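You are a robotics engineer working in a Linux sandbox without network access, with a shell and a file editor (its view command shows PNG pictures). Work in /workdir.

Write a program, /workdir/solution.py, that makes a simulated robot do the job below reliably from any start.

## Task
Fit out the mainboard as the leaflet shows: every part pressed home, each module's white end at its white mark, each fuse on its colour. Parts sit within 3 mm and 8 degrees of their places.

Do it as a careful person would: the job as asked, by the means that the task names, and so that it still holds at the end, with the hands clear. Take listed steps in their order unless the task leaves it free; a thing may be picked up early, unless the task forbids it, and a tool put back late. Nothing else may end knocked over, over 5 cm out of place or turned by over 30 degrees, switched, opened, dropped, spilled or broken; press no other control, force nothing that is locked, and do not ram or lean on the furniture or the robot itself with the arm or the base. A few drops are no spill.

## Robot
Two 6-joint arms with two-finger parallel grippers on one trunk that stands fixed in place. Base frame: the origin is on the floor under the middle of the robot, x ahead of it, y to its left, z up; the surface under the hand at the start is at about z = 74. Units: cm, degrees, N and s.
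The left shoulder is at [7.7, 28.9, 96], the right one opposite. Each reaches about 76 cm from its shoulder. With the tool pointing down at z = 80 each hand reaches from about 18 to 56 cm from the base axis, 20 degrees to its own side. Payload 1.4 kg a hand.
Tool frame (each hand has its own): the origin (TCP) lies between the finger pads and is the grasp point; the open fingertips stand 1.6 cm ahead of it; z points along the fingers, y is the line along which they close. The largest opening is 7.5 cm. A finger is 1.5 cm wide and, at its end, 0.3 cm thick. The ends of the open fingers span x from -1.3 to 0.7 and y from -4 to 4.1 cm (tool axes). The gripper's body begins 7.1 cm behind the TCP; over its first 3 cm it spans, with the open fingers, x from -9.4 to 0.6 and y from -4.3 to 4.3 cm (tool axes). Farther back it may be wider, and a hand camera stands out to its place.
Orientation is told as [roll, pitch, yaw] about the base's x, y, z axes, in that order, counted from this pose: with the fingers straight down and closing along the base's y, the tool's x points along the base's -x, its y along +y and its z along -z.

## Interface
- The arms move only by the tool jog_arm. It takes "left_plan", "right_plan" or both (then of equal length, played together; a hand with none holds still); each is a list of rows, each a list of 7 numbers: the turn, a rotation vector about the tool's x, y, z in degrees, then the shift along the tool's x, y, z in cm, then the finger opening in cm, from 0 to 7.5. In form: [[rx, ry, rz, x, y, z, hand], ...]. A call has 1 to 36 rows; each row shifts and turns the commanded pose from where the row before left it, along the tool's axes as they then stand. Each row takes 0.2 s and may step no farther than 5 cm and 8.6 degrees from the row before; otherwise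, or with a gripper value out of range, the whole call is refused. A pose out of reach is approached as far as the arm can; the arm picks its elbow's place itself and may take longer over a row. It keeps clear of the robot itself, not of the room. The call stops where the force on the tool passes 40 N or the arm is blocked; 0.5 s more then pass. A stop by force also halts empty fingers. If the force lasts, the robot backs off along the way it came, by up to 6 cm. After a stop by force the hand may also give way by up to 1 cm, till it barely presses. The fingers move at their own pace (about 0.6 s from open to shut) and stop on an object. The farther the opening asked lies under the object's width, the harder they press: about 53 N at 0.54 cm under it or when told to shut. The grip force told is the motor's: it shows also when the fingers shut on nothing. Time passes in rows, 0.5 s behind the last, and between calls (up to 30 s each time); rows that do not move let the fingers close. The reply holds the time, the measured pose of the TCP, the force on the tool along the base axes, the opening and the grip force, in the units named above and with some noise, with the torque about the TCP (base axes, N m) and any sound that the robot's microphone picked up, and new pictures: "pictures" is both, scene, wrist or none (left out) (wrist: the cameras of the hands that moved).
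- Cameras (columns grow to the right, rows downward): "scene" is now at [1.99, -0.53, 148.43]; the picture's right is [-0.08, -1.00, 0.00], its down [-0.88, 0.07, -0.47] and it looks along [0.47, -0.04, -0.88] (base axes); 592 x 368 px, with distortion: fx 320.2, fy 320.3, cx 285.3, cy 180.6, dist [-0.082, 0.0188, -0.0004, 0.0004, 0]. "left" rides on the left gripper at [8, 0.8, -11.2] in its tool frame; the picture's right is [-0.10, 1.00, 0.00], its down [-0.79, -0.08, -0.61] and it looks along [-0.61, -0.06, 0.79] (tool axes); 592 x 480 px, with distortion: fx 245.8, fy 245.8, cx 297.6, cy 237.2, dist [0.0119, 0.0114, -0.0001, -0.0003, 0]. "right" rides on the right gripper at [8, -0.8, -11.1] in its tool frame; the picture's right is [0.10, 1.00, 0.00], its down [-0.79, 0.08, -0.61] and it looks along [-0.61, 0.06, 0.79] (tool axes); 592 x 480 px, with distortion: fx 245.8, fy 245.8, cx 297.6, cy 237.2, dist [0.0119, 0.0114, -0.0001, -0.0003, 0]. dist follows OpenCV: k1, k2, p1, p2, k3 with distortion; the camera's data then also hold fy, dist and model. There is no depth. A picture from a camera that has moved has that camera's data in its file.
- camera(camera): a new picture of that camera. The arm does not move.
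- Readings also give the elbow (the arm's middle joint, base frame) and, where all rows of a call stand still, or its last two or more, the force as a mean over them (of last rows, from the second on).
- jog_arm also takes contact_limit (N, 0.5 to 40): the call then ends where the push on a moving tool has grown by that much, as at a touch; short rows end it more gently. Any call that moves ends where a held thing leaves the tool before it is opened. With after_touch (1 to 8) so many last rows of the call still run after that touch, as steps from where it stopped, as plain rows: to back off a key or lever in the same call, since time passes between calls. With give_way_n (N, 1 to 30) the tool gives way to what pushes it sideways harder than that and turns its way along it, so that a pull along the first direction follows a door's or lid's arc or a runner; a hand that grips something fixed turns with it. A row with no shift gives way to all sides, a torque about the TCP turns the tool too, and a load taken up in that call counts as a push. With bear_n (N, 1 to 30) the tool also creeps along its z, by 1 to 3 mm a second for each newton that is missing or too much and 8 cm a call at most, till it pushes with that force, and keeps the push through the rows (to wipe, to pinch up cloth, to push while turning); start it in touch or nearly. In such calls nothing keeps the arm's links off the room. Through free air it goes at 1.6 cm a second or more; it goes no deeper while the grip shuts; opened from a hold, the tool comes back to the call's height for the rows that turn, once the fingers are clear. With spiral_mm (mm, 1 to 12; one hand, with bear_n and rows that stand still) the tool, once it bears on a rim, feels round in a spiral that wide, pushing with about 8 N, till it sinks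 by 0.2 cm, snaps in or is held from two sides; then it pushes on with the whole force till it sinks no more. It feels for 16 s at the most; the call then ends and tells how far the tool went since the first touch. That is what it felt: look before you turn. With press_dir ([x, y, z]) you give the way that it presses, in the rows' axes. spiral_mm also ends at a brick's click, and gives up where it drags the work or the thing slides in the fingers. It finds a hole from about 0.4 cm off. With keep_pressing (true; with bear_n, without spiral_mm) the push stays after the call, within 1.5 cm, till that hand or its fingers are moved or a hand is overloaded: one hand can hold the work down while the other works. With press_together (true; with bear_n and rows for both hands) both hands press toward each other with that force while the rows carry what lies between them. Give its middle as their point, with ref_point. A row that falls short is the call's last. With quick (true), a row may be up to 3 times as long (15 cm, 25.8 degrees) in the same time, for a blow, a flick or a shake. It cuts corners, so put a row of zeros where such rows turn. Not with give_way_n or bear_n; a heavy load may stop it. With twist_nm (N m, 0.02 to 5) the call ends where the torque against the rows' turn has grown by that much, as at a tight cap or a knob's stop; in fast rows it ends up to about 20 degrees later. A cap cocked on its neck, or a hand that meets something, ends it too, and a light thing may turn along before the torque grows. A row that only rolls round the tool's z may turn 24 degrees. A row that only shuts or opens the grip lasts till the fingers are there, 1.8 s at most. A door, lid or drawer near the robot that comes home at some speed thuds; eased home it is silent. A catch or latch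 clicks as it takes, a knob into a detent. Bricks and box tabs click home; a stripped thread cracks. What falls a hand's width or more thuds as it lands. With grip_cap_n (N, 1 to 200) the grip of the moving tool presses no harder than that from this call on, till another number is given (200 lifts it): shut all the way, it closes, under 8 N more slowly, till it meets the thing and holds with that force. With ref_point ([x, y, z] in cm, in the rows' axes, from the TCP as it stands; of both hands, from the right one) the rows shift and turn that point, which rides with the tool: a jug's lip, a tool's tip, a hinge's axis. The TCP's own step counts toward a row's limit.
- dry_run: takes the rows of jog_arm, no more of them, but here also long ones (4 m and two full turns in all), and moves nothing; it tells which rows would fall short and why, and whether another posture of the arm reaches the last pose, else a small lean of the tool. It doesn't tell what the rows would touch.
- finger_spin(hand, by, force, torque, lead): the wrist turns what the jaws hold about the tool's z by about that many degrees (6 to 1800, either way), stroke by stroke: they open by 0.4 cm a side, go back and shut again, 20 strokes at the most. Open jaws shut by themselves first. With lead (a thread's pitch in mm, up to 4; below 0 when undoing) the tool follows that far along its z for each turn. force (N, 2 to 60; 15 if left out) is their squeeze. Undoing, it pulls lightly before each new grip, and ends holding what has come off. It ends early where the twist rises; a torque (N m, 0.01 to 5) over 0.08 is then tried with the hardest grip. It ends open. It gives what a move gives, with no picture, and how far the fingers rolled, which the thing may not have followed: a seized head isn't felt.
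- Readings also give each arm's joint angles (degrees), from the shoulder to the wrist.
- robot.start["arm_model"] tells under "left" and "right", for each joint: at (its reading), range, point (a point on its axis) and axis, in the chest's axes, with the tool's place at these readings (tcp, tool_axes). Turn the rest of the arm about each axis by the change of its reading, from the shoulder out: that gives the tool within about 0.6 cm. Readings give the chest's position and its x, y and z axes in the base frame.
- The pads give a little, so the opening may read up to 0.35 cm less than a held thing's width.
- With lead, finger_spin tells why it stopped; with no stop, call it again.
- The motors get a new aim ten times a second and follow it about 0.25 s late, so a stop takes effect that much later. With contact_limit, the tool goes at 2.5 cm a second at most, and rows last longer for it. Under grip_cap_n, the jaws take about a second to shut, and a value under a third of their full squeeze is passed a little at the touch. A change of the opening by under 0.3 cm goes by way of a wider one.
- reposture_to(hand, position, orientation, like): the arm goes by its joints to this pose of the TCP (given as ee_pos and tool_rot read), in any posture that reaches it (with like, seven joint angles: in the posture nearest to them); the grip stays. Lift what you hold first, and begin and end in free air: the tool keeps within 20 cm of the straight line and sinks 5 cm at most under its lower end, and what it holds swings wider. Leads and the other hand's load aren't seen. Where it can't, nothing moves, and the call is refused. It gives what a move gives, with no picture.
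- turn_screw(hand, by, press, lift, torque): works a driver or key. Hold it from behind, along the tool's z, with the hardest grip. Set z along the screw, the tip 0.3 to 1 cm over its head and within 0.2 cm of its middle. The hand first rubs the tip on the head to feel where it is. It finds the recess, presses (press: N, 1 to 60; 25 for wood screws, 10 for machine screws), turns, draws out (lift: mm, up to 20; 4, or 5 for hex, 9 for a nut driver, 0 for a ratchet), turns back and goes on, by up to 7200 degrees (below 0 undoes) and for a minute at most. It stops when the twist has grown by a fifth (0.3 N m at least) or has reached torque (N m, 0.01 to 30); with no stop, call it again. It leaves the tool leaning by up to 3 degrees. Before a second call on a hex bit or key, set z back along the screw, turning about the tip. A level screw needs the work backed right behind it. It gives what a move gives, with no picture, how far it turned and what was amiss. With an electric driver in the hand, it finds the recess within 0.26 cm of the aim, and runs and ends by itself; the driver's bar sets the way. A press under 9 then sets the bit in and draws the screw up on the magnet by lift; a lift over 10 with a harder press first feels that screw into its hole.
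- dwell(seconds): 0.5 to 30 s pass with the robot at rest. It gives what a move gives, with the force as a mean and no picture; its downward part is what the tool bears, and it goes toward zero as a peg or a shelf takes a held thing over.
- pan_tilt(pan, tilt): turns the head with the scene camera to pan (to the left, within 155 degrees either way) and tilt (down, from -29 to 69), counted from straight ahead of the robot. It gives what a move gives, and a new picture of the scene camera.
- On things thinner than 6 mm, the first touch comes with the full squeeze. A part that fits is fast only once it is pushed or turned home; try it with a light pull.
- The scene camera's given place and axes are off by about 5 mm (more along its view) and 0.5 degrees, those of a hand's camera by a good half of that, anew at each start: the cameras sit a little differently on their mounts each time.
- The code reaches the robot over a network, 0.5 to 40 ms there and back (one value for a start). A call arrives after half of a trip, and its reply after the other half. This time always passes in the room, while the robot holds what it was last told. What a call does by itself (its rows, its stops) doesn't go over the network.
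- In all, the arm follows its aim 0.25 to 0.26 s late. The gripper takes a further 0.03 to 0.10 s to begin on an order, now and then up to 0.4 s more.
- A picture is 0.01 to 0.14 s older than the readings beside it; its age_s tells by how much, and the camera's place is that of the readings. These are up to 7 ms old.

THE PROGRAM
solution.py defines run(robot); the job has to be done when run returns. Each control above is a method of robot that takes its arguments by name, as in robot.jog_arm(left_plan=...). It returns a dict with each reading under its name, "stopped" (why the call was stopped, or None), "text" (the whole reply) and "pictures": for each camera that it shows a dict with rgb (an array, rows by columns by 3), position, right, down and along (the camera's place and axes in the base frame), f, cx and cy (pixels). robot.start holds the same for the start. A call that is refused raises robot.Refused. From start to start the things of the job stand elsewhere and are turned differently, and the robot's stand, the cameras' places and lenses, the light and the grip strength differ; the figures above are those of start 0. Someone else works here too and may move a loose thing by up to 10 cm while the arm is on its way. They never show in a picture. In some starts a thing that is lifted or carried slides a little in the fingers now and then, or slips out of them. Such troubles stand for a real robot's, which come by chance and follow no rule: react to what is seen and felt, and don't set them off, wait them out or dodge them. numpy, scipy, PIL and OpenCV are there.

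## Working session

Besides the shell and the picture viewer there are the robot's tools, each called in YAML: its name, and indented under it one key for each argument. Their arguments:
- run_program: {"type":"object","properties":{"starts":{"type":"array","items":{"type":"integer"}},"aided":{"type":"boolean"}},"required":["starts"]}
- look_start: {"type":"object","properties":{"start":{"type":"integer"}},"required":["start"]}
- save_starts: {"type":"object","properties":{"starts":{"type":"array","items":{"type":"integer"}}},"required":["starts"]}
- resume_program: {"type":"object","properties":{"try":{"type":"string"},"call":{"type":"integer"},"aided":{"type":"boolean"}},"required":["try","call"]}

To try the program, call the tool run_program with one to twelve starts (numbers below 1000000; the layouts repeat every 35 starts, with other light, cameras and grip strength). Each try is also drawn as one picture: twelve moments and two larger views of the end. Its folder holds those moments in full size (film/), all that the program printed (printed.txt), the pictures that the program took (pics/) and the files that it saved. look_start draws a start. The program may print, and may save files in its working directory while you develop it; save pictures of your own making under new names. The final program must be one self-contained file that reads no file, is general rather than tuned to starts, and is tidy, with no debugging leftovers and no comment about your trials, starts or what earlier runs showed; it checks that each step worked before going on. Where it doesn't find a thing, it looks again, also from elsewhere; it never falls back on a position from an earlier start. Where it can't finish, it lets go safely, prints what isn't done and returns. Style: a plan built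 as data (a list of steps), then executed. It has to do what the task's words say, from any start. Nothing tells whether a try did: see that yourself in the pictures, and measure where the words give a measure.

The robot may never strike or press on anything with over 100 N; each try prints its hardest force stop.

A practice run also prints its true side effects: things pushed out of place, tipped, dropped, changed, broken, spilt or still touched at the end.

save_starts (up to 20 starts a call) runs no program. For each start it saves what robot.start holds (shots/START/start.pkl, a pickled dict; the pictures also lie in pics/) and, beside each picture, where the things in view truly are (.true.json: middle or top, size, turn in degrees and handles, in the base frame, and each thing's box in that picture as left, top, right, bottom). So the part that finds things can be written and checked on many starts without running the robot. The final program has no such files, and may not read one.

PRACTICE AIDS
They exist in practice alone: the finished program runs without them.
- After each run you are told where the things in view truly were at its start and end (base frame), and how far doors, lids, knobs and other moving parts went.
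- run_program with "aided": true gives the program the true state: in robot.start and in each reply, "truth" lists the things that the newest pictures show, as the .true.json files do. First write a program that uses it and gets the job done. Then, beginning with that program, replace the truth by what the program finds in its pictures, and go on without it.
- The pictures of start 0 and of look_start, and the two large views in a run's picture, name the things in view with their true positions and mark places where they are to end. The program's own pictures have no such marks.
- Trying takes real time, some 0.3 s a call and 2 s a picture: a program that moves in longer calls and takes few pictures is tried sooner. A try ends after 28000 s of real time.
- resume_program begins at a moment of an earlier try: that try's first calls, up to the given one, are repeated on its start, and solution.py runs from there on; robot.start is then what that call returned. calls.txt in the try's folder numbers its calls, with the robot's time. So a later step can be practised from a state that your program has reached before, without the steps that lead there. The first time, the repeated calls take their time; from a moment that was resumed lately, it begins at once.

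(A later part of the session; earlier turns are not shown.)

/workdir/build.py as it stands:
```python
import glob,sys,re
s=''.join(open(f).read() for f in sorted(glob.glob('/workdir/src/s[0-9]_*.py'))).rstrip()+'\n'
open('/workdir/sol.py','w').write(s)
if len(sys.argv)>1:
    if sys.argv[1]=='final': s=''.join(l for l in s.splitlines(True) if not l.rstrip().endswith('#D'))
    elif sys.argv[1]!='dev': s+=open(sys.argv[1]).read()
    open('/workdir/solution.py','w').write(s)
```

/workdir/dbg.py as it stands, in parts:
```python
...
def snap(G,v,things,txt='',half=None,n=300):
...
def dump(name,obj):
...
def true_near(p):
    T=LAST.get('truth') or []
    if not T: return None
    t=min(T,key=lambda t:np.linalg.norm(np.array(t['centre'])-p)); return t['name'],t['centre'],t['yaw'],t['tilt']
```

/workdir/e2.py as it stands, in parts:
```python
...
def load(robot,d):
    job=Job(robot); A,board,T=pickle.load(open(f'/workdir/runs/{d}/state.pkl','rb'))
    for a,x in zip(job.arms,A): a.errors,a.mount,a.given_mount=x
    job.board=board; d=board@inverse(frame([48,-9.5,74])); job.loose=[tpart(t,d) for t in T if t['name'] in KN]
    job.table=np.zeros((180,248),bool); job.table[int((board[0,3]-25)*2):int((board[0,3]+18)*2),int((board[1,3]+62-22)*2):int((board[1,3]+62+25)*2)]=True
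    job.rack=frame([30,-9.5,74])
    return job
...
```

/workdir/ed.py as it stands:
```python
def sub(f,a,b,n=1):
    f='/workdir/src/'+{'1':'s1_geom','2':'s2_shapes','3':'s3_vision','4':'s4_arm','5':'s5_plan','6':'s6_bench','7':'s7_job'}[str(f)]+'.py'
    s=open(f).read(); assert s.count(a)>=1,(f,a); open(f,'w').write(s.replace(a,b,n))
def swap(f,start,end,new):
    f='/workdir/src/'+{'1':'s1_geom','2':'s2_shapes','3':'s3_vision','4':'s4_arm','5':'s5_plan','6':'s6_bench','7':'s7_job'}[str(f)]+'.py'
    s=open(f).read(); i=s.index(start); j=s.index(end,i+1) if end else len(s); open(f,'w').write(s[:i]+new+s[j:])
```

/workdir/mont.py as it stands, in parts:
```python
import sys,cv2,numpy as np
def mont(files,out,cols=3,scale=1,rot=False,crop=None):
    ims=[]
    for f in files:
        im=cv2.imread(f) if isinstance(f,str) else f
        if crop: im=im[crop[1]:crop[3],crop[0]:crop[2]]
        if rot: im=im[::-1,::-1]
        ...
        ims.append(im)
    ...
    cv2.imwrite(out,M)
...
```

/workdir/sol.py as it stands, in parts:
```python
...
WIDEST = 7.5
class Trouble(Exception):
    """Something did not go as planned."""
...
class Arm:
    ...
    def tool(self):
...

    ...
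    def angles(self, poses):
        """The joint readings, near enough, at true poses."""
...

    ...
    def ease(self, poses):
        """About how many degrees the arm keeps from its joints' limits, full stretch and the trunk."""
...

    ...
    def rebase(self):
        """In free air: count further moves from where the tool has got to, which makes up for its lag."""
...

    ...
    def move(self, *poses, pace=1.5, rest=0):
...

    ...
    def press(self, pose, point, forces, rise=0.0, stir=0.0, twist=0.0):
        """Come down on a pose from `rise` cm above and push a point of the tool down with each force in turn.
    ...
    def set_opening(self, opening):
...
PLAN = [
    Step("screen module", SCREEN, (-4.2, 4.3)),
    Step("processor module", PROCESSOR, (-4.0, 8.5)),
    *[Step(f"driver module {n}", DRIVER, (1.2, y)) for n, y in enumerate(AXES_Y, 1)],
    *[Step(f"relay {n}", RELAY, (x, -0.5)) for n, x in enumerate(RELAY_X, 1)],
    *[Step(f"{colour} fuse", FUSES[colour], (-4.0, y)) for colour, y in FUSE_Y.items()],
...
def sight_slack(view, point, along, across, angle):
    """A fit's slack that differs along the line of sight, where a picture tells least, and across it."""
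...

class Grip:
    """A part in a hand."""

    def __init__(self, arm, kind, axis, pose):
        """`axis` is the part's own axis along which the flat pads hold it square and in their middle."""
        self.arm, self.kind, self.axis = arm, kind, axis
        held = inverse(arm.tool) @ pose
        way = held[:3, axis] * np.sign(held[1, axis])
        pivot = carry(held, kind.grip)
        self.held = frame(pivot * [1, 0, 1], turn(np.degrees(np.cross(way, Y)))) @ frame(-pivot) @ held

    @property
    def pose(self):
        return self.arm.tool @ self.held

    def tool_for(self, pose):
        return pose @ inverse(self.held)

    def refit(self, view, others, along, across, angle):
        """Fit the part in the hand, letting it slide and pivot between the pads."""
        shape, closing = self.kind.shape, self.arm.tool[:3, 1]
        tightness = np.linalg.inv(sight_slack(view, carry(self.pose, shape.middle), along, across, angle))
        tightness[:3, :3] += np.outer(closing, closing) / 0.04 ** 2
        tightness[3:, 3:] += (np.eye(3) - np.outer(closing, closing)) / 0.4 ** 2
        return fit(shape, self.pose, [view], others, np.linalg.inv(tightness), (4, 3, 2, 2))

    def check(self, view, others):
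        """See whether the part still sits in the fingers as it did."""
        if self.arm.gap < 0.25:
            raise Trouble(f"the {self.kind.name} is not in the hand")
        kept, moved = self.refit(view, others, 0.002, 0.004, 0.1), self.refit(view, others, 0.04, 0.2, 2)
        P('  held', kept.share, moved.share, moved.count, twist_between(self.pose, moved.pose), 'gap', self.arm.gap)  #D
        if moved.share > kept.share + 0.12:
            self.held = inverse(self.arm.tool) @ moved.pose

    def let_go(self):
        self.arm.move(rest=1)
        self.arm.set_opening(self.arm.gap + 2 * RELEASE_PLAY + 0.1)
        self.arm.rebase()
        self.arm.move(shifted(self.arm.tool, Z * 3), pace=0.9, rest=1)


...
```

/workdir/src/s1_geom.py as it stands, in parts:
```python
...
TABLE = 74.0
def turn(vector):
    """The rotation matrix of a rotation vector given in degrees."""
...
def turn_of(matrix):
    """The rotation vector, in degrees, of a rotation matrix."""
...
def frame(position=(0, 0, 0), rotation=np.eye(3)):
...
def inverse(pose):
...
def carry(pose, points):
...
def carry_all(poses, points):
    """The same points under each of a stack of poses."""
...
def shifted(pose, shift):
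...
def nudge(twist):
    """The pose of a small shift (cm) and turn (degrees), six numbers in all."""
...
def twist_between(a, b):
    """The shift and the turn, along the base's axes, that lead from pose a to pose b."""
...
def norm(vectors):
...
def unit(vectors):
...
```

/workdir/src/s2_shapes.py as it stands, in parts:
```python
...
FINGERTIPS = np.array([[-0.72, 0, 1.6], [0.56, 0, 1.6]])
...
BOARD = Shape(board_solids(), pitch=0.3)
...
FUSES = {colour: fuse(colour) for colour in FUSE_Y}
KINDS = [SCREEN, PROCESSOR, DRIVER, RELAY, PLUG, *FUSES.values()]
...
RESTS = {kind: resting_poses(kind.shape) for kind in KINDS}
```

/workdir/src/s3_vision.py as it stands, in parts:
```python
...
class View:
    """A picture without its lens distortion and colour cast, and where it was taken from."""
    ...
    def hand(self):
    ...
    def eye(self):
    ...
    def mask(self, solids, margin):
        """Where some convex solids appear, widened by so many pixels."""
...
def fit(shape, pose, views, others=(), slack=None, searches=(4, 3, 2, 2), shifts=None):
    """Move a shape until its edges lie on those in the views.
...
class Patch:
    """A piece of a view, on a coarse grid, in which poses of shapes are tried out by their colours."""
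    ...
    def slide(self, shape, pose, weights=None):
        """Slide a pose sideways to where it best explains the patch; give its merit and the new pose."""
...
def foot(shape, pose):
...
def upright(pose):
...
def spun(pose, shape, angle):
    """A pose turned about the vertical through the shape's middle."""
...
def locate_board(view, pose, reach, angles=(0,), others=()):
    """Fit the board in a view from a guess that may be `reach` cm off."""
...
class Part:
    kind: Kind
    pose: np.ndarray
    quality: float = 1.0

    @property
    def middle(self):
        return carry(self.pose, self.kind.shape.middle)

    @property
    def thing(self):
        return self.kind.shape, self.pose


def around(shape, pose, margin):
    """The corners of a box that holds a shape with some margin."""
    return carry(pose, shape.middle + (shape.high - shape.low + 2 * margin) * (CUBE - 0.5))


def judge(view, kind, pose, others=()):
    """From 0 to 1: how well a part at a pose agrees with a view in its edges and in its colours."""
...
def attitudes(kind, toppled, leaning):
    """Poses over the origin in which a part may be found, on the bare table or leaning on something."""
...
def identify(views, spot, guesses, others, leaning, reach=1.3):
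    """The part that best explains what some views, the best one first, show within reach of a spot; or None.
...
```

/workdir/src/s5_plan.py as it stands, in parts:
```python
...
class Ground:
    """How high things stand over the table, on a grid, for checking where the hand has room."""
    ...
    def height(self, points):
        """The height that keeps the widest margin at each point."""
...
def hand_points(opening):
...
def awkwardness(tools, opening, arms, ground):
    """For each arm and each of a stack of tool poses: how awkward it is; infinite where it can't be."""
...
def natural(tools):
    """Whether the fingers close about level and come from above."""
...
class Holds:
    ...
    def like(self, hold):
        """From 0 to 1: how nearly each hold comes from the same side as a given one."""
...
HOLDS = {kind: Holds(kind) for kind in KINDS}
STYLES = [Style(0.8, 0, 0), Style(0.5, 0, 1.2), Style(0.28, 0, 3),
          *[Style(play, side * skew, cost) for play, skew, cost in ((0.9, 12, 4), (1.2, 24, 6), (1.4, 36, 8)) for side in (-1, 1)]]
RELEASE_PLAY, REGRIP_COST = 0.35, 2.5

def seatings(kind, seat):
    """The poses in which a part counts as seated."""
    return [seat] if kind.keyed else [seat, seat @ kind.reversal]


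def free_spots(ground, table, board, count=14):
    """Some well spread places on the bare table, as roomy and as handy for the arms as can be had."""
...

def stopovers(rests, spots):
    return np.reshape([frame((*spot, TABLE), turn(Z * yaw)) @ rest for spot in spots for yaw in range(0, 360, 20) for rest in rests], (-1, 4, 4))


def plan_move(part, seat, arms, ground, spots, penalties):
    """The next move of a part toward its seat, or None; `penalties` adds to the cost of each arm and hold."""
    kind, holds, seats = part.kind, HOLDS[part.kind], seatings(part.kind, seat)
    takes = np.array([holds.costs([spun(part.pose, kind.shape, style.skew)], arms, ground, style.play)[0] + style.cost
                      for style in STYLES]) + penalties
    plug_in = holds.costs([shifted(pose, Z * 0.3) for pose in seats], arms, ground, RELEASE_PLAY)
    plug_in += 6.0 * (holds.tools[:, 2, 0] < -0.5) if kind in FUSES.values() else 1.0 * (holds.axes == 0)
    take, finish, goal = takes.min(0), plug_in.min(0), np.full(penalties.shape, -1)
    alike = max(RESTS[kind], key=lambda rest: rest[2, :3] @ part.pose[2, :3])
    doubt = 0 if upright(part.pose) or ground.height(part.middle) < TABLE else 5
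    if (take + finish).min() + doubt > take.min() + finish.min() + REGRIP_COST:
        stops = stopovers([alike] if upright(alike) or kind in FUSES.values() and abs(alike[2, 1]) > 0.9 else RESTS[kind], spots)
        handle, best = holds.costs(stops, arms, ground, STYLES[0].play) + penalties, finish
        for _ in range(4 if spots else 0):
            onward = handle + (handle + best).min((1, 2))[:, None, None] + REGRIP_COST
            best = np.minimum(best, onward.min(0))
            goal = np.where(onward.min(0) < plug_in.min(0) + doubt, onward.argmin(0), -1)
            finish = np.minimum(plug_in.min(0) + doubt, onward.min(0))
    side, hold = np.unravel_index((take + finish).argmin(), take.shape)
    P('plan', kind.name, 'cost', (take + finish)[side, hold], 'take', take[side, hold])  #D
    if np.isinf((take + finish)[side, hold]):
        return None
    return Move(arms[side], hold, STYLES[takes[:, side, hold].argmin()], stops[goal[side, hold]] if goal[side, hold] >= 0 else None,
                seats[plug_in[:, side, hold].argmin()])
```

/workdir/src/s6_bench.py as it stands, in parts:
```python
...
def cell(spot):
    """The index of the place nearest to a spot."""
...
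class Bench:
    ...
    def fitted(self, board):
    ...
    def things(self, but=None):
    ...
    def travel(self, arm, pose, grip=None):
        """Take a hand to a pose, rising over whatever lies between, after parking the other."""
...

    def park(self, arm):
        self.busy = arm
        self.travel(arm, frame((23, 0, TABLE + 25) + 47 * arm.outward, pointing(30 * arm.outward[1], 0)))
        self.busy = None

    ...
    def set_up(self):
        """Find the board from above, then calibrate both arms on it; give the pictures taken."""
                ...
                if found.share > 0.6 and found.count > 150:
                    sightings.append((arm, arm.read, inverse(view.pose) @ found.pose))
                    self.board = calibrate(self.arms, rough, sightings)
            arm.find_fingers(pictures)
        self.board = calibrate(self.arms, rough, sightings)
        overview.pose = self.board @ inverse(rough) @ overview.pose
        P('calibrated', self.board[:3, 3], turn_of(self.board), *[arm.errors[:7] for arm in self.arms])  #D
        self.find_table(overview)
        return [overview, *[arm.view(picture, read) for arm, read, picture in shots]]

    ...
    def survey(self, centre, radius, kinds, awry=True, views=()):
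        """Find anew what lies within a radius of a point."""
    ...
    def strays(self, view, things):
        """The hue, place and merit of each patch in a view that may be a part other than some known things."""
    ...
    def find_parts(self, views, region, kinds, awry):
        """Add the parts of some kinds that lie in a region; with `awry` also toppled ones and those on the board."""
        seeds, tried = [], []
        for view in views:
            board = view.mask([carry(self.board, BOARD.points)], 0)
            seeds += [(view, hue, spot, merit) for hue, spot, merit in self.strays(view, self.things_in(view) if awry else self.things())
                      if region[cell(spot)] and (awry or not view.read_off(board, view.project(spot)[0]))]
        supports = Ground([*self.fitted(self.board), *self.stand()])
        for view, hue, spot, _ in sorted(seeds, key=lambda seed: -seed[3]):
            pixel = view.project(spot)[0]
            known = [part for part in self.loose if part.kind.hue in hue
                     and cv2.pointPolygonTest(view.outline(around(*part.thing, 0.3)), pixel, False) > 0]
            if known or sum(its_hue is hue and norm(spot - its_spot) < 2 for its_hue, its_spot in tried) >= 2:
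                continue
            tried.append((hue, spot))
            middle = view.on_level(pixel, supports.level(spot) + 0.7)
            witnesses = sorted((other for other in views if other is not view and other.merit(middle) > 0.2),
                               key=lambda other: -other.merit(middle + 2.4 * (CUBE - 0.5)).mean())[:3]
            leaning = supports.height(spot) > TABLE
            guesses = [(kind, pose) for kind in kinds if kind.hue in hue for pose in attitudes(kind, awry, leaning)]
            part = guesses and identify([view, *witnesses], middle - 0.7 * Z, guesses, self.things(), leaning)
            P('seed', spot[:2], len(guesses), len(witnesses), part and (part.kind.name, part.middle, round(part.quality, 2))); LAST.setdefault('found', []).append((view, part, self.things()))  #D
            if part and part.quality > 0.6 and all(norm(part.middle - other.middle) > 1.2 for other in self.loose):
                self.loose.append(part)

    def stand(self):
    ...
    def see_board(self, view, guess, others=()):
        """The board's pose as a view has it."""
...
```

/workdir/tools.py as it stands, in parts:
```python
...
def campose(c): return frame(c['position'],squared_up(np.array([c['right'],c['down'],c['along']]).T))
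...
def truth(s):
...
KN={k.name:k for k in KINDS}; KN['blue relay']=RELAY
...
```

```bash
cd /workdir; cat > e.py <<'EOF'
from ed import *
swap(7,"class Grip:",None,'''class Grip:
    """A part in a hand."""

    def __init__(self, arm, kind, axis, pose):
        """`axis` is the part's own axis along which the flat pads hold it square and in their middle."""
        self.arm, self.kind, self.axis = arm, kind, axis
        held = inverse(arm.tool) @ pose
        way = held[:3, axis] * np.sign(held[1, axis])
        pivot = carry(held, kind.grip)
        self.held = frame(pivot * [1, 0, 1], turn(np.degrees(np.cross(way, Y)))) @ frame(-pivot) @ held

    @property
    def pose(self):
        return self.arm.tool @ self.held

    def tool_for(self, pose):
        return pose @ inverse(self.held)

    def refit(self, view, others, along, across, angle, start=np.zeros(6)):
        """Fit the part in the hand, letting it slide and pivot between the pads, from a twist in the tool's axes."""
        shape, closing, pivot = self.kind.shape, self.arm.tool[:3, 1], frame(carry(self.held, self.kind.grip))
        tightness = np.linalg.inv(sight_slack(view, carry(self.pose, shape.middle), along, across, angle))
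        tightness[:3, :3] += np.outer(closing, closing) / 0.04 ** 2
        tightness[3:, 3:] += (np.eye(3) - np.outer(closing, closing)) / 0.4 ** 2
        pose = self.arm.tool @ pivot @ nudge(start) @ inverse(pivot) @ self.held
        return fit(shape, pose, [view], others, np.linalg.inv(tightness), (4, 3, 2, 2))

    def check(self, view, others, fresh=False):
        """Follow the part if it has moved in the fingers, as it may well have if the grip is `fresh`."""
        kind = self.kind
        if not -0.5 < self.arm.gap - kind.widths[self.axis] < 0.45:
            raise Trouble(f"the {kind.name} is not square in the fingers")
        poses = [self.refit(view, others, *slack).pose for slack in ((0.002, 0.004, 0.1), (0.15 if fresh else 0.05, 0.25, 2))]
        merits = [judge(view, kind, pose, others) + bonus for pose, bonus in zip(poses, (0 if fresh else 0.07, 0))]
        if max(merits) < 0.7:
            for x, z, angle in itertools.product((-0.4, 0, 0.4), (0, 0.4), (-14, 0, 14)):
                poses.append(self.refit(view, others, 0.2, 0.25, 6, np.array([x, 0, z, 0, angle, 0])).pose)
                merits.append(judge(view, kind, poses[-1], others) - 0.08)
        P('  held', np.array(merits[:2]), max(merits), np.argmax(merits), twist_between(self.held, inverse(self.arm.tool) @ poses[np.argmax(merits)]), 'gap', self.arm.gap)  #D
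        self.held = inverse(self.arm.tool) @ poses[np.argmax(merits)]


class Job(Bench):
    """Moves the parts from the table into their sockets."""

    def __init__(self, robot):
        super().__init__(robot)
        self.grip, self.doubt, self.move = None, None, None

    def wanted(self):
        return [kind for kind in KINDS if any(step.kind is kind for step in PLAN[len(self.seated):])]

    def recognise(self, view, part):
        """Bring a part's pose up to date from a close view; tell whether it lies much as was thought."""
        kind, before, others = part.kind, part.pose, self.things(part)
        supports = Ground([*self.fitted(self.board), *self.stand()])
        leaning, spot = supports.height(part.middle) > TABLE and part.awry, np.r_[part.middle[:2], foot(*part.thing)]
        guesses = [(kind, pose) for pose in [shifted(before, -spot), *attitudes(kind, part.awry, leaning)]]
        found = identify([view], spot, guesses, others, leaning, 2)
        P('hover', found and found.quality, found and twist_between(before, found.pose), LAST['options']); snap(G, view, [(found or part).thing], 'hover'); dump('hover', (kind.name, view, self.busy.tool, self.busy.gap, (found or part).pose, others))  #D
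        if not found or found.quality < 0.58:
            self.loose.remove(part)
            raise Trouble(f"the {kind.name} is no longer where it was")
        part.pose = max(lookalikes(kind, found.pose), key=lambda pose: np.trace(inverse(before) @ pose))
        return norm(turn_of(inverse(before) @ part.pose)) < 9

    def make_sure_of_room(self, view, spot):
        """Raise the alarm if a part has turned up near a spot."""
        ground = self.ground()
        for _, stray, _ in self.strays(view, self.things()):
            if norm(stray - spot) < 5.5 and ground.height(stray) < TABLE:
                self.clutter[cell(stray)] = 2.4
                raise Trouble("something new lies in the way")

    def take(self, part, move):
        """Pick a part up, unless it turns out to lie so that another hold may suit it better."""
        arm, style, kind = move.arm, move.style, part.kind
        shape, holds = kind.shape, HOLDS[kind]
        width = kind.widths[holds.axes[move.hold]]

        def target():
            return spun(part.pose, shape, style.skew) @ holds.tools[move.hold]

        def tips_at(height):
            return shifted(target(), Z * (height - carry(target(), FINGERTIPS)[:, 2].min()))

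        def look():
            view = arm.look()
            poses = [part.pose, Patch(view, around(*part.thing, 0.2), 0.9, others).slide(*part.thing)[1]]
            poses = [fit(shape, pose, [view], others, sight_slack(view, part.middle, 0.3, 0.3, 1.5), (5, 3, 2, 2)).pose for pose in poses]
            merits = [judge(view, kind, pose, others) for pose in poses]
            old = part.pose  #D
            part.pose = poses[int(merits[1] > merits[0] + 0.03)]
            P('look', np.array(merits), twist_between(old, part.pose), 'tips over foot', carry(arm.tool, FINGERTIPS)[:, 2].min() - foot(*part.thing), 'F', arm.lift, 'off', twist_between(target(), arm.tool)); snap(G, view, [part.thing], 'look'); dump('look', (kind.name, view, arm.tool, arm.gap, part.pose, others))  #D
            if max(merits) < 0.35:
                raise Trouble(f"the {kind.name} is not between the fingers")
            return twist_between(target(), arm.tool)

        arm.opening = min(width + 3.4, WIDEST)
        self.travel(arm, shifted(target(), Z * 5.5))
        view = arm.look()
        if not self.recognise(view, part):
            return
        self.make_sure_of_room(view, part.middle)
        arm.opening, others = width + 2 * style.play, self.things(part)
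        for _ in range(3):
            arm.move(tips_at(carry(part.pose, shape.points)[:, 2].max() + 0.5), pace=1, rest=1)
            off = look()
            arm.rebase()
            if norm(off[:2]) < 0.6 * style.play:
                break
        tips = carry(target(), FINGERTIPS)[:, 2]
        if tips.min() < foot(*part.thing) + 0.25:
            for _ in range(3):
                arm.press(tips_at(foot(*part.thing) - 0.1), FINGERTIPS[tips.argmin()], [2, 4], rise=1.5)
                if norm(look()[:2]) < 0.25:
                    break
                arm.move(tips_at(foot(*part.thing) + 1.5), rest=1)
                arm.rebase()
            else:
                arm.press(tips_at(foot(*part.thing) - 0.1), FINGERTIPS[tips.argmin()], [2, 4], rise=1.5)
            arm.move(rest=1)
        else:
            arm.move(shifted(target(), Z * 0.1), pace=0.4, rest=1)
            for _ in range(3):
                if twist_between(target(), arm.tool)[2] < 0.15:
                    break
                arm.rebase()
                arm.move(target(), pace=0.3, rest=1)
            look()
        self.loose.remove(part)
        self.grip = Grip(arm, kind, holds.axes[move.hold], spun(part.pose, shape, style.skew))
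        arm.set_opening(0)
        arm.rebase()
        arm.move(shifted(arm.tool, Z * 3), pace=1, rest=1)
        view = arm.look()
        self.grip.check(view, others, fresh=True)
        snap(G, view, [(shape, self.grip.pose)], 'held'); dump('held', (kind.name, view, arm.tool, arm.gap, self.grip.pose, others))  #D

    def let_go(self):
        arm, self.grip = self.grip.arm, None
        arm.move(rest=1)
        arm.set_opening(arm.gap + 2 * RELEASE_PLAY + 0.1)
        arm.rebase()
        arm.move(shifted(arm.tool, Z * 3), pace=0.9, rest=1)

    def set_down(self, pose, wary=True):
        """Put the held part on the table."""
        grip, arm, kind = self.grip, self.grip.arm, self.grip.kind
        self.travel(arm, grip.tool_for(shifted(pose, Z * 3)), grip)
        if wary:
            view = arm.look()
            grip.check(view, self.things())
            view.covered |= view.mask([around(kind.shape, grip.pose, 0.3)], 3)
            self.make_sure_of_room(view, pose[:3, 3])
        underside = (*carry(pose, kind.shape.middle)[:2], TABLE)
        arm.press(grip.tool_for(shifted(pose, -Z * 0.3)), carry(grip.held @ inverse(pose), underside), [2, 4], rise=1.5)
        P('set down', arm.lift, twist_between(pose, grip.pose))  #D
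        self.loose.insert(0, Part(kind, shifted(pose, (grip.pose - pose)[:3, 3] * [1, 1, 0]), awry=not upright(pose)))
        self.let_go()

    def unload(self):
        """Put the held part down wherever that is easiest."""
        grip, ground = self.grip, self.ground()
        stops = stopovers(RESTS[grip.kind], self.free_spots(ground))
        tools = grip.tool_for(stops)
        costs = awkwardness(tools, grip.arm.gap + 1.2, [grip.arm], ground)[0] + 20 * ~natural(tools) - stops[:, 2, 2]
        costs += 3 * (TABLE - carry_all(tools, FINGERTIPS)[..., 2].min(1)).clip(0) + 0.03 * norm(tools[:, :3, 3] - grip.arm.tool[:3, 3])
        self.set_down(stops[costs.argmin()], wary=False)

    def gauge(self, seat, guess):
        """The board as seen from here, how far the held part is from its seat, and the line of sight to it."""
        grip, arm, kind = self.grip, self.grip.arm, self.grip.kind
        view = arm.look()
        seen = self.see_board(view, guess, [(kind.shape, grip.pose)])
        grip.check(view, self.fitted(seen))
        off = twist_between(seat, inverse(seen) @ grip.pose)
        P('gauge', 'off', off, 'F', arm.lift, true_near(carry(grip.pose, kind.shape.middle))); snap(G, view, [(kind.shape, grip.pose), (BOARD, seen)], 'gauge'); dump('gauge', (kind.name, view, arm.tool, arm.gap, grip.pose, self.fitted(seen), seat))  #D
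        return seen, off, unit(carry(grip.pose, kind.shape.middle) - view.eye) @ seen[:3, :3]

    def plug_in(self, seat):
        """Line the held part up over its socket, push it in and let go; `seat` is its pose on the board."""
        grip, arm, kind, bias = self.grip, self.grip.arm, self.grip.kind, np.zeros(6)

        def goal(height):
            return grip.tool_for(board @ frame(seat[:3, 3] + bias[:3] + Z * height, turn(bias[3:]) @ seat[:3, :3]))

        def nearest(off, ray, low, high):
            """The least distance from the socket's axis, between two heights, that the picture allows."""
            places = off[:3] + np.linspace(-0.3, 0.3, 13)[:, None] * ray
            return np.hypot(norm(places[:, :2]), places[:, 2] - places[:, 2].clip(low, high)).min()

        self.travel(arm, grip.tool_for(self.board @ shifted(seat, Z * (kind.depth + 2))), grip)
        board = self.gauge(seat, self.board)[0]
        for _ in range(12):
            if arm.ease(goal(0)) < -4 or not self.ground().room(carry(goal(0.3), hand_points(arm.gap))):
                raise Trouble(f"the {kind.name} sits too badly in the fingers")
            arm.press(goal(kind.depth - 0.15), grip.held[:3, 3], np.linspace(0.5, 5, 10), rise=2.2, stir=0.3, twist=1)
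            seen, off, ray = self.gauge(seat, board)
            if nearest(off, ray, 0, kind.depth + 0.05) < 0.17:
                to_hand = inverse(arm.tool) @ shifted(seen, Z * 0.25)
                arm.press(goal(kind.depth - 0.3), grip.held[:3, 3], [10, 15, 20, 24])
                seen, pushed, its_ray = self.gauge(seat, arm.tool @ to_hand)
                P('PUSHED', kind.name, 'sink', off[2] - pushed[2], 'z', pushed[2], 'near', nearest(pushed, its_ray, 0, 0.1))  #D
                if nearest(pushed, its_ray, 0, 0.1) < 0.15 and (pushed[2] < 0.25 or off[2] - pushed[2] > 0.25):
                    break
            if off[2] > kind.depth - 0.35:
                off[:3] += ray * np.clip((kind.depth - off[2]) / ray[2], -0.3, 0.3)
            bias -= off * [0.8, 0.8, 0, 0.6, 0.6, 0.6]
        else:
            raise Trouble(f"the {kind.name} does not enter its socket")
        arm.press(goal(0), grip.held[:3, 3], [10, 0])
        self.let_go()
        return board

    def standing_out(self, arm, kind, seat, board):
        """How far the highest corner of a plugged part stands above where it belongs, and the board as seen."""
        view = arm.look()
        board = self.see_board(view, board, [(kind.shape, board @ seat)])
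        fits = [fit(kind.shape, board @ shifted(seat, Z * rise), [view], self.fitted(board), [0.02, 0.02, 0.2, 2, 2, 1], (3, 2, 2))
                for rise in (0, 0.25, 0.5)]
        merits = [judge(view, kind, found.pose, self.fitted(board)) for found in fits]
        found = fits[np.argmax(merits)]
        P('seated?', np.array(merits), found.count, twist_between(board @ seat, found.pose), true_near(carry(found.pose, kind.shape.middle))); snap(G, view, [(kind.shape, found.pose), (BOARD, board)], 'seated'); dump('seated', (kind.name, view, arm.tool, arm.gap, found.pose, self.fitted(board), seat))  #D
        if max(merits) < 0.35:
            raise Trouble(f"the {kind.name} is not in its socket")
        return (inverse(board) @ found.pose - seat)[2, 3], board

    def advance(self, step, penalties):
        """Bring the best of the parts that suit a step one move nearer to its socket; tell whether it got there."""
        parts = [part for part in self.loose if part.kind is step.kind]
        if not parts:
            self.survey(self.board[:3, 3], 50, [step.kind])
        for part in sorted(parts, key=lambda part: -part.quality):
            ground = self.ground(part)
            self.move = plan_move(part, self.board @ step.seat, self.arms, ground, self.free_spots(ground), penalties)
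            if self.move:
                T = part.pose @ HOLDS[part.kind].tools[self.move.hold]; P('=====', step.name, self.move.arm.side, 'axis', HOLDS[part.kind].axes[self.move.hold], 'tilt', np.degrees(np.arctan2(T[2, 0], -T[2, 2])), part.middle, part.quality, self.move.style, 'stop', None if self.move.stop is None else self.move.stop[:2, 3])  #D
                self.take(part, self.move)
                break
        else:
            for part in parts[:1]:
                self.survey(part.middle, 6, self.wanted())
        if self.grip and self.move.stop is not None:
            self.set_down(self.move.stop)
        elif self.grip:
            seat = inverse(self.board) @ self.move.seat
            self.standing_out(self.move.arm, step.kind, seat, self.plug_in(seat))
            self.seated.append((step.kind.shape, seat))
            return True
        return False

    def recover(self):
        """Free the working hand, and look anew at the place where things went wrong."""
        arm = self.busy
        arm.rebase()
        arm.move(shifted(arm.tool, Z * 3), pace=1, rest=1)
        if self.grip and arm.gap > 0.3:
            self.unload()
            self.doubt = self.loose[0].middle
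        self.grip = None
        self.survey(self.doubt, 12, self.wanted())
        self.doubt = None

    def do(self, step):
        penalties = np.zeros((len(self.arms), len(HOLDS[step.kind].tools)))
        for _ in range(16):
            try:
                if self.doubt is not None:
                    self.recover()
                elif self.advance(step, penalties):
                    return
            except Trouble as trouble:
                print(f"{step.name}: {trouble}")
                P('!!!!!', step.name, trouble)  #D
                if self.move and self.doubt is None:
                    penalties[self.arms.index(self.move.arm)] += HOLDS[step.kind].like(self.move.hold)
                self.doubt = self.busy.tool[:3, 3]
        raise Trouble(f"giving up on the {step.name}")

    def withdraw(self):
        """Put down whatever is still held and take both hands clear of the work."""
        with suppress(Trouble):
            if self.grip:
                self.unload()
        with suppress(Trouble):
            if self.busy:
                self.park(self.busy)


def run(robot):
    robot = Rec(robot)  #D
    job = Job(robot)
    try:
        views = job.set_up()
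        job.survey(job.board[:3, 3], 36, KINDS, False, views)
        for step in PLAN:
            job.do(step)
    except (Trouble, robot.Refused) as trouble:
        print(trouble)
    job.withdraw()
    missing = [step.name for step in PLAN[len(job.seated):]]
    print("Not done: " + ", ".join(missing) if missing else "The mainboard is fitted out.")
''')
sub(3,'''    quality: float = 1.0
''','''    quality: float = 1.0
    awry: bool = False  # whether it may lie otherwise than upright on the table
''')
sub(3,"def around(shape",'''def lookalikes(kind, pose):
    """The poses in which a part is as good as in a given one."""
    return [pose] if kind.keyed else [pose, pose @ kind.reversal]


def around(shape''')
swap(5,"def seatings(","def stopovers(","")
sub(5,"seatings(part.kind, seat)","lookalikes(part.kind, seat)")
sub(6,'''    def park(self, arm):''','''    def free_spots(self, ground, count=14):
        """Some well spread places on the bare table, as roomy and as handy for the arms as can be had."""
        free = self.extent & (cv2.resize(ground.layers[0], self.extent.shape[::-1], interpolation=cv2.INTER_AREA) < -999)
        room, spots = cv2.distanceTransform(free.astype("u1"), cv2.DIST_L2, 5) * 0.5, []
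        merit = np.where(room > 3.2, np.minimum(room, 6) - 0.1 * norm(self.PLACES - [36, self.board[1, 3] / 2]), -np.inf)
        while len(spots) < count and merit.max() > -np.inf:
            spots.append(self.PLACES[np.unravel_index(merit.argmax(), merit.shape)])
            merit[norm(self.PLACES - spots[-1]) < 5] = -np.inf
        return spots

    def park(self, arm):''')
sub(6,"                self.loose.append(part)\n","                self.loose.append(Part(part.kind, part.pose, part.quality, awry or part.kind in FUSES.values()))\n")
sub(6,"return [overview, *[arm.view(picture, read) for arm, read, picture in shots]]","return [arm.view(picture, read) for arm, read, picture in shots]")
EOF
python3 e.py; python3 build.py dev; cat > t5.py <<'EOF'
from tools import *
import sys,collections
from multiprocessing import Pool
def tpart(t):
    k=KN[t['name']]; R=turn(Z*(t['yaw']+90))
    if t['tilt']>45: return Part(k,frame([*t['centre'][:2],74],R)@max(RESTS[k],key=lambda r:r[2,1]))
    return Part(k,frame([*t['centre'][:2],74],R))
def one(s):
    class R: start=pickle.load(open(f'shots/{s}/start.pkl','rb'))
    job=Job(R); c=R.start['pictures']['scene']; b=locate_board(View(c,campose(c)),frame([50,0,74]),14); job.board=board=frame([*b.pose[:2,3],74])
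    if b.share<.6: return f'{s} noboard'
    job.loose=[tpart(t) for t in truth(s) if t['name'] in KN]; o=f'{s} {board[:2,3].round()} '; t0=time.time()
    job.extent[int((board[0,3]-27)*2):int((board[0,3]+18)*2),int((board[1,3]+62-22)*2):int((board[1,3]+62+25)*2)]=True
    for st in PLAN:
        k=st.kind; c=[p for p in job.loose if p.kind is k]
        if not c: continue
        p=c[0]; g=job.ground(p); spots=job.free_spots(g); o+=k.name[0]+':'
        for i in range(5):
            m=plan_move(p,board@st.seat,job.arms,g,spots,np.zeros((2,240)))
            if not m: o+='FAIL'+str(p.middle[:2].round()); break
            o+=m.arm.side[0].upper()+'xy'[HOLDS[k].axes[m.hold]]+('' if m.style is STYLES[0] else f'({m.style.play},{m.style.skew})'); T=(m.seat if m.stop is None else m.stop)@HOLDS[k].tools[m.hold]
            if m.stop is None: o+='%d'%round(np.degrees(np.arctan2(T[2,0],-T[2,2]))); break
            p.pose=m.stop
        o+=' '; job.loose.remove(p); job.seated.append((k.shape,st.seat))
    return o+'%.0fs'%(time.time()-t0)
for o in Pool(2).imap(one,[int(a) for a in sys.argv[1:]] or range(35)): print(o,flush=True)
EOF
time python3 t5.py | cut -c1-220
```

```text
0 [48. -8.] s:Rx-36 p:Lx-6 d:Lx-18 d:Ly-24 d:Lx-36 d:LyRy-6 d:LxRy-6 r:Ry0 r:Ry0 r:LxRx42 b:Rx42 y:LxRx42 t:Ry-24 t:Rx18 t:Ry-18 t:Rx-24 13s
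1 noboard
2 [49.  5.] s:Ly-30 p:Lx-6 d:Lx0 d:Ly-6 d:Lx-12 d:Ly-18 d:Ly-18 r:Ly-6 r:Ry-24 r:LxLx-48 b:RxRx-48 y:Rx42 t:Ry(0.5,0)-48 t:Ly-12 t:Ly-36 t:Ly-24 13s
3 [54.  1.] s:Lx-42 p:Lx-6 d:Ly-18 d:Lx18 d:LyLy-30 d:Ly-36 d:Ly-42 r:Ly-24 r:Rx-36 r:RxRx42 b:Rx42 y:LxRx42 t:RxLy-30 t:Ly-30 t:Ly-36 t:Ry-42 10s
4 [53. -5.] s:LxLy-18 p:Lx-30 d:Lx12 d:Ry-24 d:Ry-18 d:Ly-42 d:Rx-24 r:Ry-12 r:Ry-6 r:RxRx42 b:RxRx42 y:LxRx42 t:Ry-42 t:Ry-36 t:Ry-30 t:Ry-24 9s
5 noboard
6 [48.  6.] s:Ly-6 p:LxLx0 d:Ly-6 d:Ly-6 d:Lx18 d:Lx-12 d:Lx-24 r:Ry-18 r:Ry-12 r:LxLx-48 b:LxLx-48 y:Rx42 t:Ly-18 t:Ly-12 t:Ly-24 t:Ry-30 15s
7 [48. -8.] s:Lx-36 p:Lx-12 d:Ry-18 d:Ry-18 d:Rx0 d:Ry-30 d:Ry-18 r:Ry0 r:Ry-18 r:LxRx42 b:RxRx42 y:LxRx42 t:Rx-30 t:Ry-18 t:Ly-36 t:Rx6 8s
8 [54.  6.] s:Ly-18 p:Ly-36 d:Lx6 d:LyLy-18 d:Ly-18 d:Ly-24 r:Ry-30 r:Ly-18 r:LxLx-48 b:RxRx-48 y:Rx42 t:RyLy-24 t:Ly-30 t:Ly-30 t:Ry-42 t:Ry-36 12s
9 [ 48. -10.] s:LyRy0 p:Ly-6 d:Ly-18 d:Ry-18 d:Ry-6 d:Ry-24 d:LxRy0 r:Ry-6 r:Ry0 r:LxRx42 b:RxRx42 y:LxRx42 t:Ry-24 t:Ry-18 t:Ry-12 t:Ry-12 11s
10 [44. -9.] s:Ly-12 p:Ly-12 d:Ry0 d:Ly-18 d:Ly-24 d:Ry-24 d:Ry-18 r:Ry-6 r:Ry0 r:RxRx42 b:RxRx42 y:LxRx42 t:Ry-12 t:Ry-12 t:Ry-6 t:Ry0 8s
11 [43. -5.] s:Ly0 p:Lx-6 d:Ry-12 d:Ry0 d:Lx-12 d:Lx-18 d:LxRy0 r:Ry12 r:Ry(0.5,0)-30 r:LxRx42 b:LxRx42 y:Ry0 t:Ly-12 t:Lx-18 t:Ry-30 t:Ry-6 10s
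12 [43. -4.] s:Ly-18 p:Lx0 d:Ly-6 d:Ry-36 d:Ly-12 d:Ly-24 d:LxRy0 r:Ry0 r:Ly-12 r:Rx42 b:RxRx42 y:RxRx42 t:Ry-18 t:Ly-36 t:Ry-12 t:Ry-6 15s
13 [53.  5.] s:Lx-36 p:Lx-12 d:Ly-12 d:Ly-18 d:Lx6 d:Ly-24 d:Ly-30 r:Ry-24 r:Ly-6 r:LxLx-48 b:RxRx42 y:Rx42 t:Ly-24 t:Ly-24 t:RxLy-30 t:Ly-36 13s
14 [48.  5.] s:Ly0 p:Lx12 d:Ly-6 d:Ly-6 d:Lx-6 d:Ly-12 d:Ly-18 r:Ly-6 r:Ry-36 r:LxLx-48 b:RxRx-48 y:LxRx42 t:Ly-30 t:Ly-42 t:Ly-36 t:Ly-24 13s
15 [43.  1.] s:Ly0 p:Lx0 d:Lx12 d:Ly0 d:Lx0 d:Ly-12 d:Ly-18 r:Ry0 r:Ly-6 r:Lx(1.4,-36)-48 b:RxRx42 y:LxRx42 t:Ly0 t:Lx0 t:Ry-12 t:Ry-12 10s
16 [53. 11.] s:LxLy0 p:Lx-24 d:Ly-12 d:Ly-12 d:Ly-18 d:Ly-18 d:LxLy-24 r:Ly-6 r:Ly-6 r:LxLx-48 b:Lx-48 y:LxLx36 t:Ly-18 t:Ly(0.5,0)-30 t:RxLy-24 t:Ly-30 17s
17 noboard
18 [43.  6.] s:Ly0 p:Lx-6 d:Ly0 d:Ly0 d:Ly0 d:Lx-6 d:Lx-12 r:Ry-6 r:Ry-6 r:LxLx-48 b:LxLx-48 y:Rx-48 t:Lx6 t:Ly-18 t:Ly-6 t:Ry-18 9s
19 noboard
20 [49.  6.] s:Ly(1.4,-36)0 p:Ly0 d:Lx0 d:Ly-6 d:Lx-6 d:Lx-18 d:Lx-24 r:Ry-18 r:Ry-12 r:Lx-48 b:LxLx-48 y:Rx42 t:Ly-12 t:Lx-18 t:Ly-30 t:Lx-30 10s
21 noboard
22 [38.  6.] s:Ly-12 p:Lx0 d:LyLy0 d:Lx0 d:Ly6 d:Ly0 d:Ly-6 r:Ry0 r:Ry0 r:Rx(1.2,-24)-48 b:RxRx-48 y:FAIL[19.  8.] t:Lx(0.9,-12)12 t:Ry-24 t:Ly0 t:Ry-6 10s
23 [48. 10.] s:LxLy0 d:Lx0 d:Ly-6 d:Ly-6 d:Ly-6 d:Ly-12 r:Ly-6 r:Ry-18 r:RxLx-48 b:LxLx-48 y:LxLx-48 t:Ly-30 t:Ly-12 t:Ly-18 t:Ry-36 t:Ly-36 17s
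24 [53. 10.] s:Lx-24 p:Lx12 d:Ly-12 d:Ly-12 d:Lx-18 d:Ly-18 d:LxLy-24 r:Ry-36 r:Ly-6 r:Lx-48 b:RxRx-48 y:RxRx-48 t:Ly-48 t:Ly-18 t:Ly-24 t:Ly-30 14s
25 [60. -4.] s:Ly(0.9,12)-48 p:LxLx18 d:Ly-36 d:Ly-36 d:Ly-48 d:LyRy-30 d:LxRy-30 r:Ry-24 r:Ry-18 r:Rx42 b:Rx42 y:Rx42 t:Ly-42 t:Ry-48 t:RxRy-42 t:Ry-42 20s
26 [57.  1.] s:LxLy-18 p:Lx-24 d:Ly-24 d:Ly-30 d:Ly-36 d:LyRy-30 d:LyRy-30 r:Ry-30 r:Ry-24 r:LxRx42 b:RxRx42 y:Rx42 t:Ly-36 t:RyLy-36 t:Ry-48 t:Ry-42 17s
27 [43. -9.] s:Ly-6 p:Lx-6 d:Ry-12 d:Ry0 d:Ly-24 d:Ry-6 d:Ry-12 r:Ry0 r:Ry0 r:RxRx42 b:RxRx42 y:LxRx42 t:Ry-12 t:Ry-12 t:Ry0 t:Ry-6 13s
28 noboard
29 [58.  2.] s:Lx-48 p:LxLx12 d:LxLy-24 d:Ly-30 d:LxLy-36 d:Ly-42 d:LxRy-30 r:Ly-30 r:Ly-18 r:Rx42 b:Rx42 y:Rx42 t:RxLy-36 t:Ly-36 t:Ly-42 t:Ry-42 15s
30 [43.  0.] s:Lx-6 p:Lx6 d:Ly0 d:Ly-6 d:Lx0 d:Lx-12 d:Ly-18 r:Rx6 r:Ry0 r:RxRx-48 b:RxRx42 y:Ry0 t:Ly0 t:Ry-24 t:Ry-30 t:Ry-12 10s
31 noboard
32 [43.  0.] s:Ly-18 p:Lx12 d:Ly0 d:Ly0 d:Ly-6 d:Lx-12 d:Lx-18 r:Ly0 r:Ry-12 r:RxRx-48 b:RxRx42 y:FAIL[19.  6.] t:Ry-30 t:Ry-24 t:Ry-18 t:Ry-12 11s
33 [53. 11.] s:LyLy0 p:Lx0 d:Ly-12 d:Ly-12 d:Lx-30 d:Ly-18 d:Lx-30 r:Lx-18 r:Ly-6 r:Lx-48 b:LxLx-48 y:Lx36 t:Lx-36 t:Ly-36 t:Ly-18 t:Ry-48 12s
34 [44.  0.] s:Lx0 p:Ly0 d:Ly0 d:Ly0 d:Ly-12 d:LyRy-6 d:Lx-24 r:Ly-6 r:Ry-18 r:RxRx42 b:LxRx42 y:LxRx42 t:Ly-30 t:Lx-24 t:Ly-18 t:Ry-12 13s
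real	3m6.298s
user	5m36.501s
sys	0m20.501s
```

```bash
cd /workdir; cat > t6.py <<'EOF'
from tools import *
exec(open('t5.py').read().split('def one')[0].split('import Pool')[1])
for s in range(35):
    T=truth(s); f=[t for t in T if t['name'] in KN and t['centre'][0]<23]
    if f: print(s,[(t['name'][:6],t['centre'],t['yaw'],t['tilt']) for t in f])
class R: start=pickle.load(open(f'shots/22/start.pkl','rb'))
job=Job(R); g=Ground([]); print(job.arms[0].linkage.limits.tolist())
for s in (22,32):
  for t in truth(s):
    if t['name']=='yellow fuse':
        p=tpart(t); H=HOLDS[p.kind]; tools=p.pose@H.tools; ok=natural(tools); tools=tools[ok]
        for T in tools[::2]:
            print(s,'yaw %.0f tilt %.0f'%(np.degrees(np.arctan2(-T[0,1],T[1,1])),np.degrees(np.arctan2(T[2,0],-T[2,2]))),[round(float(a.ease(T))) for a in job.arms],g.room(carry(T,hand_points(3))),job.arms[0].angles(T).round())
EOF
python3 t6.py | cut -c1-250
```

```text
1 [('yellow', [21.2, 2.9, 74.4], -2.0, 86)]
10 [('blue f', [22.7, -22.8, 74.2], -93.0, 87), ('yellow', [22.7, -7.5, 74.4], 5.0, 81)]
11 [('blue r', [22.3, -30.8, 75.1], 28.0, 0), ('blue f', [21.3, 1.1, 74.2], -124.0, 87)]
12 [('blue f', [22.4, -15.0, 74.2], -115.0, 87)]
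15 [('red fu', [21.5, -0.9, 74.2], 95.0, 87)]
18 [('blue f', [21.1, -7.6, 74.2], -10.0, 87), ('yellow', [20.1, 9.0, 74.2], -27.0, 87)]
21 [('red fu', [22.7, 6.7, 74.2], 141.0, 87), ('blue f', [21.6, -0.1, 74.2], 94.0, 87)]
22 [('red fu', [21.1, -7.2, 74.4], 89.0, 81), ('yellow', [18.6, 7.9, 74.2], -106.0, 87), ('termin', [19.0, -12.2, 75.0], -166.0, 0)]
27 [('driver', [22.9, 4.6, 75.1], -108.0, 0)]
28 [('blue r', [22.0, -14.8, 75.1], 99.0, 0), ('red fu', [21.9, -10.2, 74.2], -145.0, 87)]
30 [('blue r', [21.8, -19.9, 75.1], 162.0, 0)]
32 [('blue r', [22.4, 16.3, 75.1], 121.0, 0), ('yellow', [19.2, 5.9, 74.2], 168.0, 87)]
34 [('red fu', [22.8, -13.9, 74.2], -175.0, 87)]
[[-148.0, 173.0], [-88.0, 118.0], [2.0, 175.0], [-88.0, 88.0], [2.0, 178.0], [-118.0, 118.0]]
22 yaw 74 tilt -49 [-46, 12] 0 [ 74.  49. 101.  74. 114. 158.]
22 yaw 74 tilt -37 [-38, 13] 0 [ 71.  39. 113.  60. 111. 150.]
22 yaw 74 tilt -25 [-31, 14] 0 [ 66.  29. 125.  46. 106. 143.]
22 yaw 74 tilt -13 [-24, 16] 0 [ 61.  22. 135.  32.  99. 136.]
22 yaw 74 tilt -1 [-16, 18] 0 [ 54.  18. 144.  19.  91. 128.]
22 yaw 74 tilt 11 [-9, 19] 0 [ 47.  16. 152.   6.  81. 121.]
22 yaw 74 tilt 23 [-2, -9] 0 [ 38.  20. 156.  -6.  69. 114.]
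22 yaw 74 tilt 35 [4, -26] 0 [ 31.  28. 159. -17.  56. 108.]
22 yaw -106 tilt -47 [9, -67] 0 [ 41.  18. 160. -22.  49. -55.]
22 yaw -106 tilt -35 [14, -66] 0 [ 49.  14. 155. -10.  62. -51.]
22 yaw -106 tilt -23 [22, -66] 0 [ 57.  15. 147.   2.  73. -47.]
22 yaw -106 tilt -11 [24, -66] 0 [ 63.  20. 138.  14.  83. -43.]
22 yaw -106 tilt 1 [21, -65] 0 [ 68.  27. 129.  25.  91. -38.]
22 yaw -106 tilt 13 [17, -65] 0 [ 72.  36. 118.  38.  97. -34.]
22 yaw -106 tilt 25 [13, -65] 0 [ 75.  45. 106.  50. 103. -29.]
22 yaw -106 tilt 37 [10, -65] 0 [ 77.  56.  94.  64. 107. -24.]
32 yaw -12 tilt -49 [-21, -21] 0 [ 84.  21. 154. -15. 136.  63.]
32 yaw -12 tilt -37 [-19, -19] 0 [ 76.  17. 151.  -6. 123.  59.]
32 yaw -12 tilt -25 [-14, -14] 0 [ 69.  17. 145.   4. 111.  54.]
32 yaw -12 tilt -13 [-9, -9] 0 [ 62.  21. 137.  13. 100.  49.]
32 yaw -12 tilt -1 [-1, -1] 0 [ 56.  27. 128.  24.  91.  44.]
32 yaw -12 tilt 11 [7, 7] 0 [ 52.  35. 118.  35.  83.  39.]
32 yaw -12 tilt 23 [16, 16] 0 [ 48.  44. 107.  47.  77.  34.]
32 yaw -12 tilt 35 [22, 26] 0 [46. 54. 95. 60. 71. 29.]
32 yaw 168 tilt -47 [-40, -7] 0 [  50.   47.  102.   71.   64. -152.]
32 yaw 168 tilt -35 [-32, 2] 0 [  53.   37.  114.   56.   68. -144.]
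32 yaw 168 tilt -23 [-24, 10] 0 [  58.   29.  125.   43.   74. -136.]
32 yaw 168 tilt -11 [-17, 16] 0 [  64.   23.  134.   30.   81. -129.]
32 yaw 168 tilt 1 [-9, 11] 0 [  71.   19.  142.   18.   91. -121.]
32 yaw 168 tilt 13 [-4, -4] 0 [  79.   19.  148.    7.  102. -114.]
32 yaw 168 tilt 25 [-17, -17] 0 [  86.   24.  151.   -2.  114. -107.]
32 yaw 168 tilt 37 [-29, -29] 0 [  93.   31.  152.  -10.  127. -101.]
```

```bash
cd /workdir; python3 - <<'EOF'
import cv2,numpy as np
ims=[cv2.imread(f'shots/{s}/pics/000_scene.png') for s in (22,32)]
cv2.imwrite('v/a.png',np.hstack([cv2.resize(i[120:,120:480],None,fx=2,fy=2,interpolation=cv2.INTER_CUBIC) for i in ims]))
EOF
ls runs/021_start0 runs/022_start0; head -c 1500 runs/021_start0/printed.txt; head -c 2500 runs/022_start0/printed.txt; ls *.py
```

```text
runs/021_start0:
calls.txt
film
film.png
log.txt
pics
printed.txt
snap
solution.py

runs/022_start0:
calls.txt
dry.pkl
film
film.png
log.txt
printed.txt
snap
solution.py
ba2.py
ba3.py
boardm.py
build.py
cal2.py
dbg.py
dev.py
e.py
e1.py
e2.py
e3.py
ed.py
eng.py
kin.py
mont.py
pm.py
refit.py
sol.py
solution.py
t1.py
t2.py
t3.py
t4.py
t5.py
t6.py
tools.py
vis0.py
x0.py
x1.py
y1.py
y2.py
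y3.py
y4.py
y5.py
```

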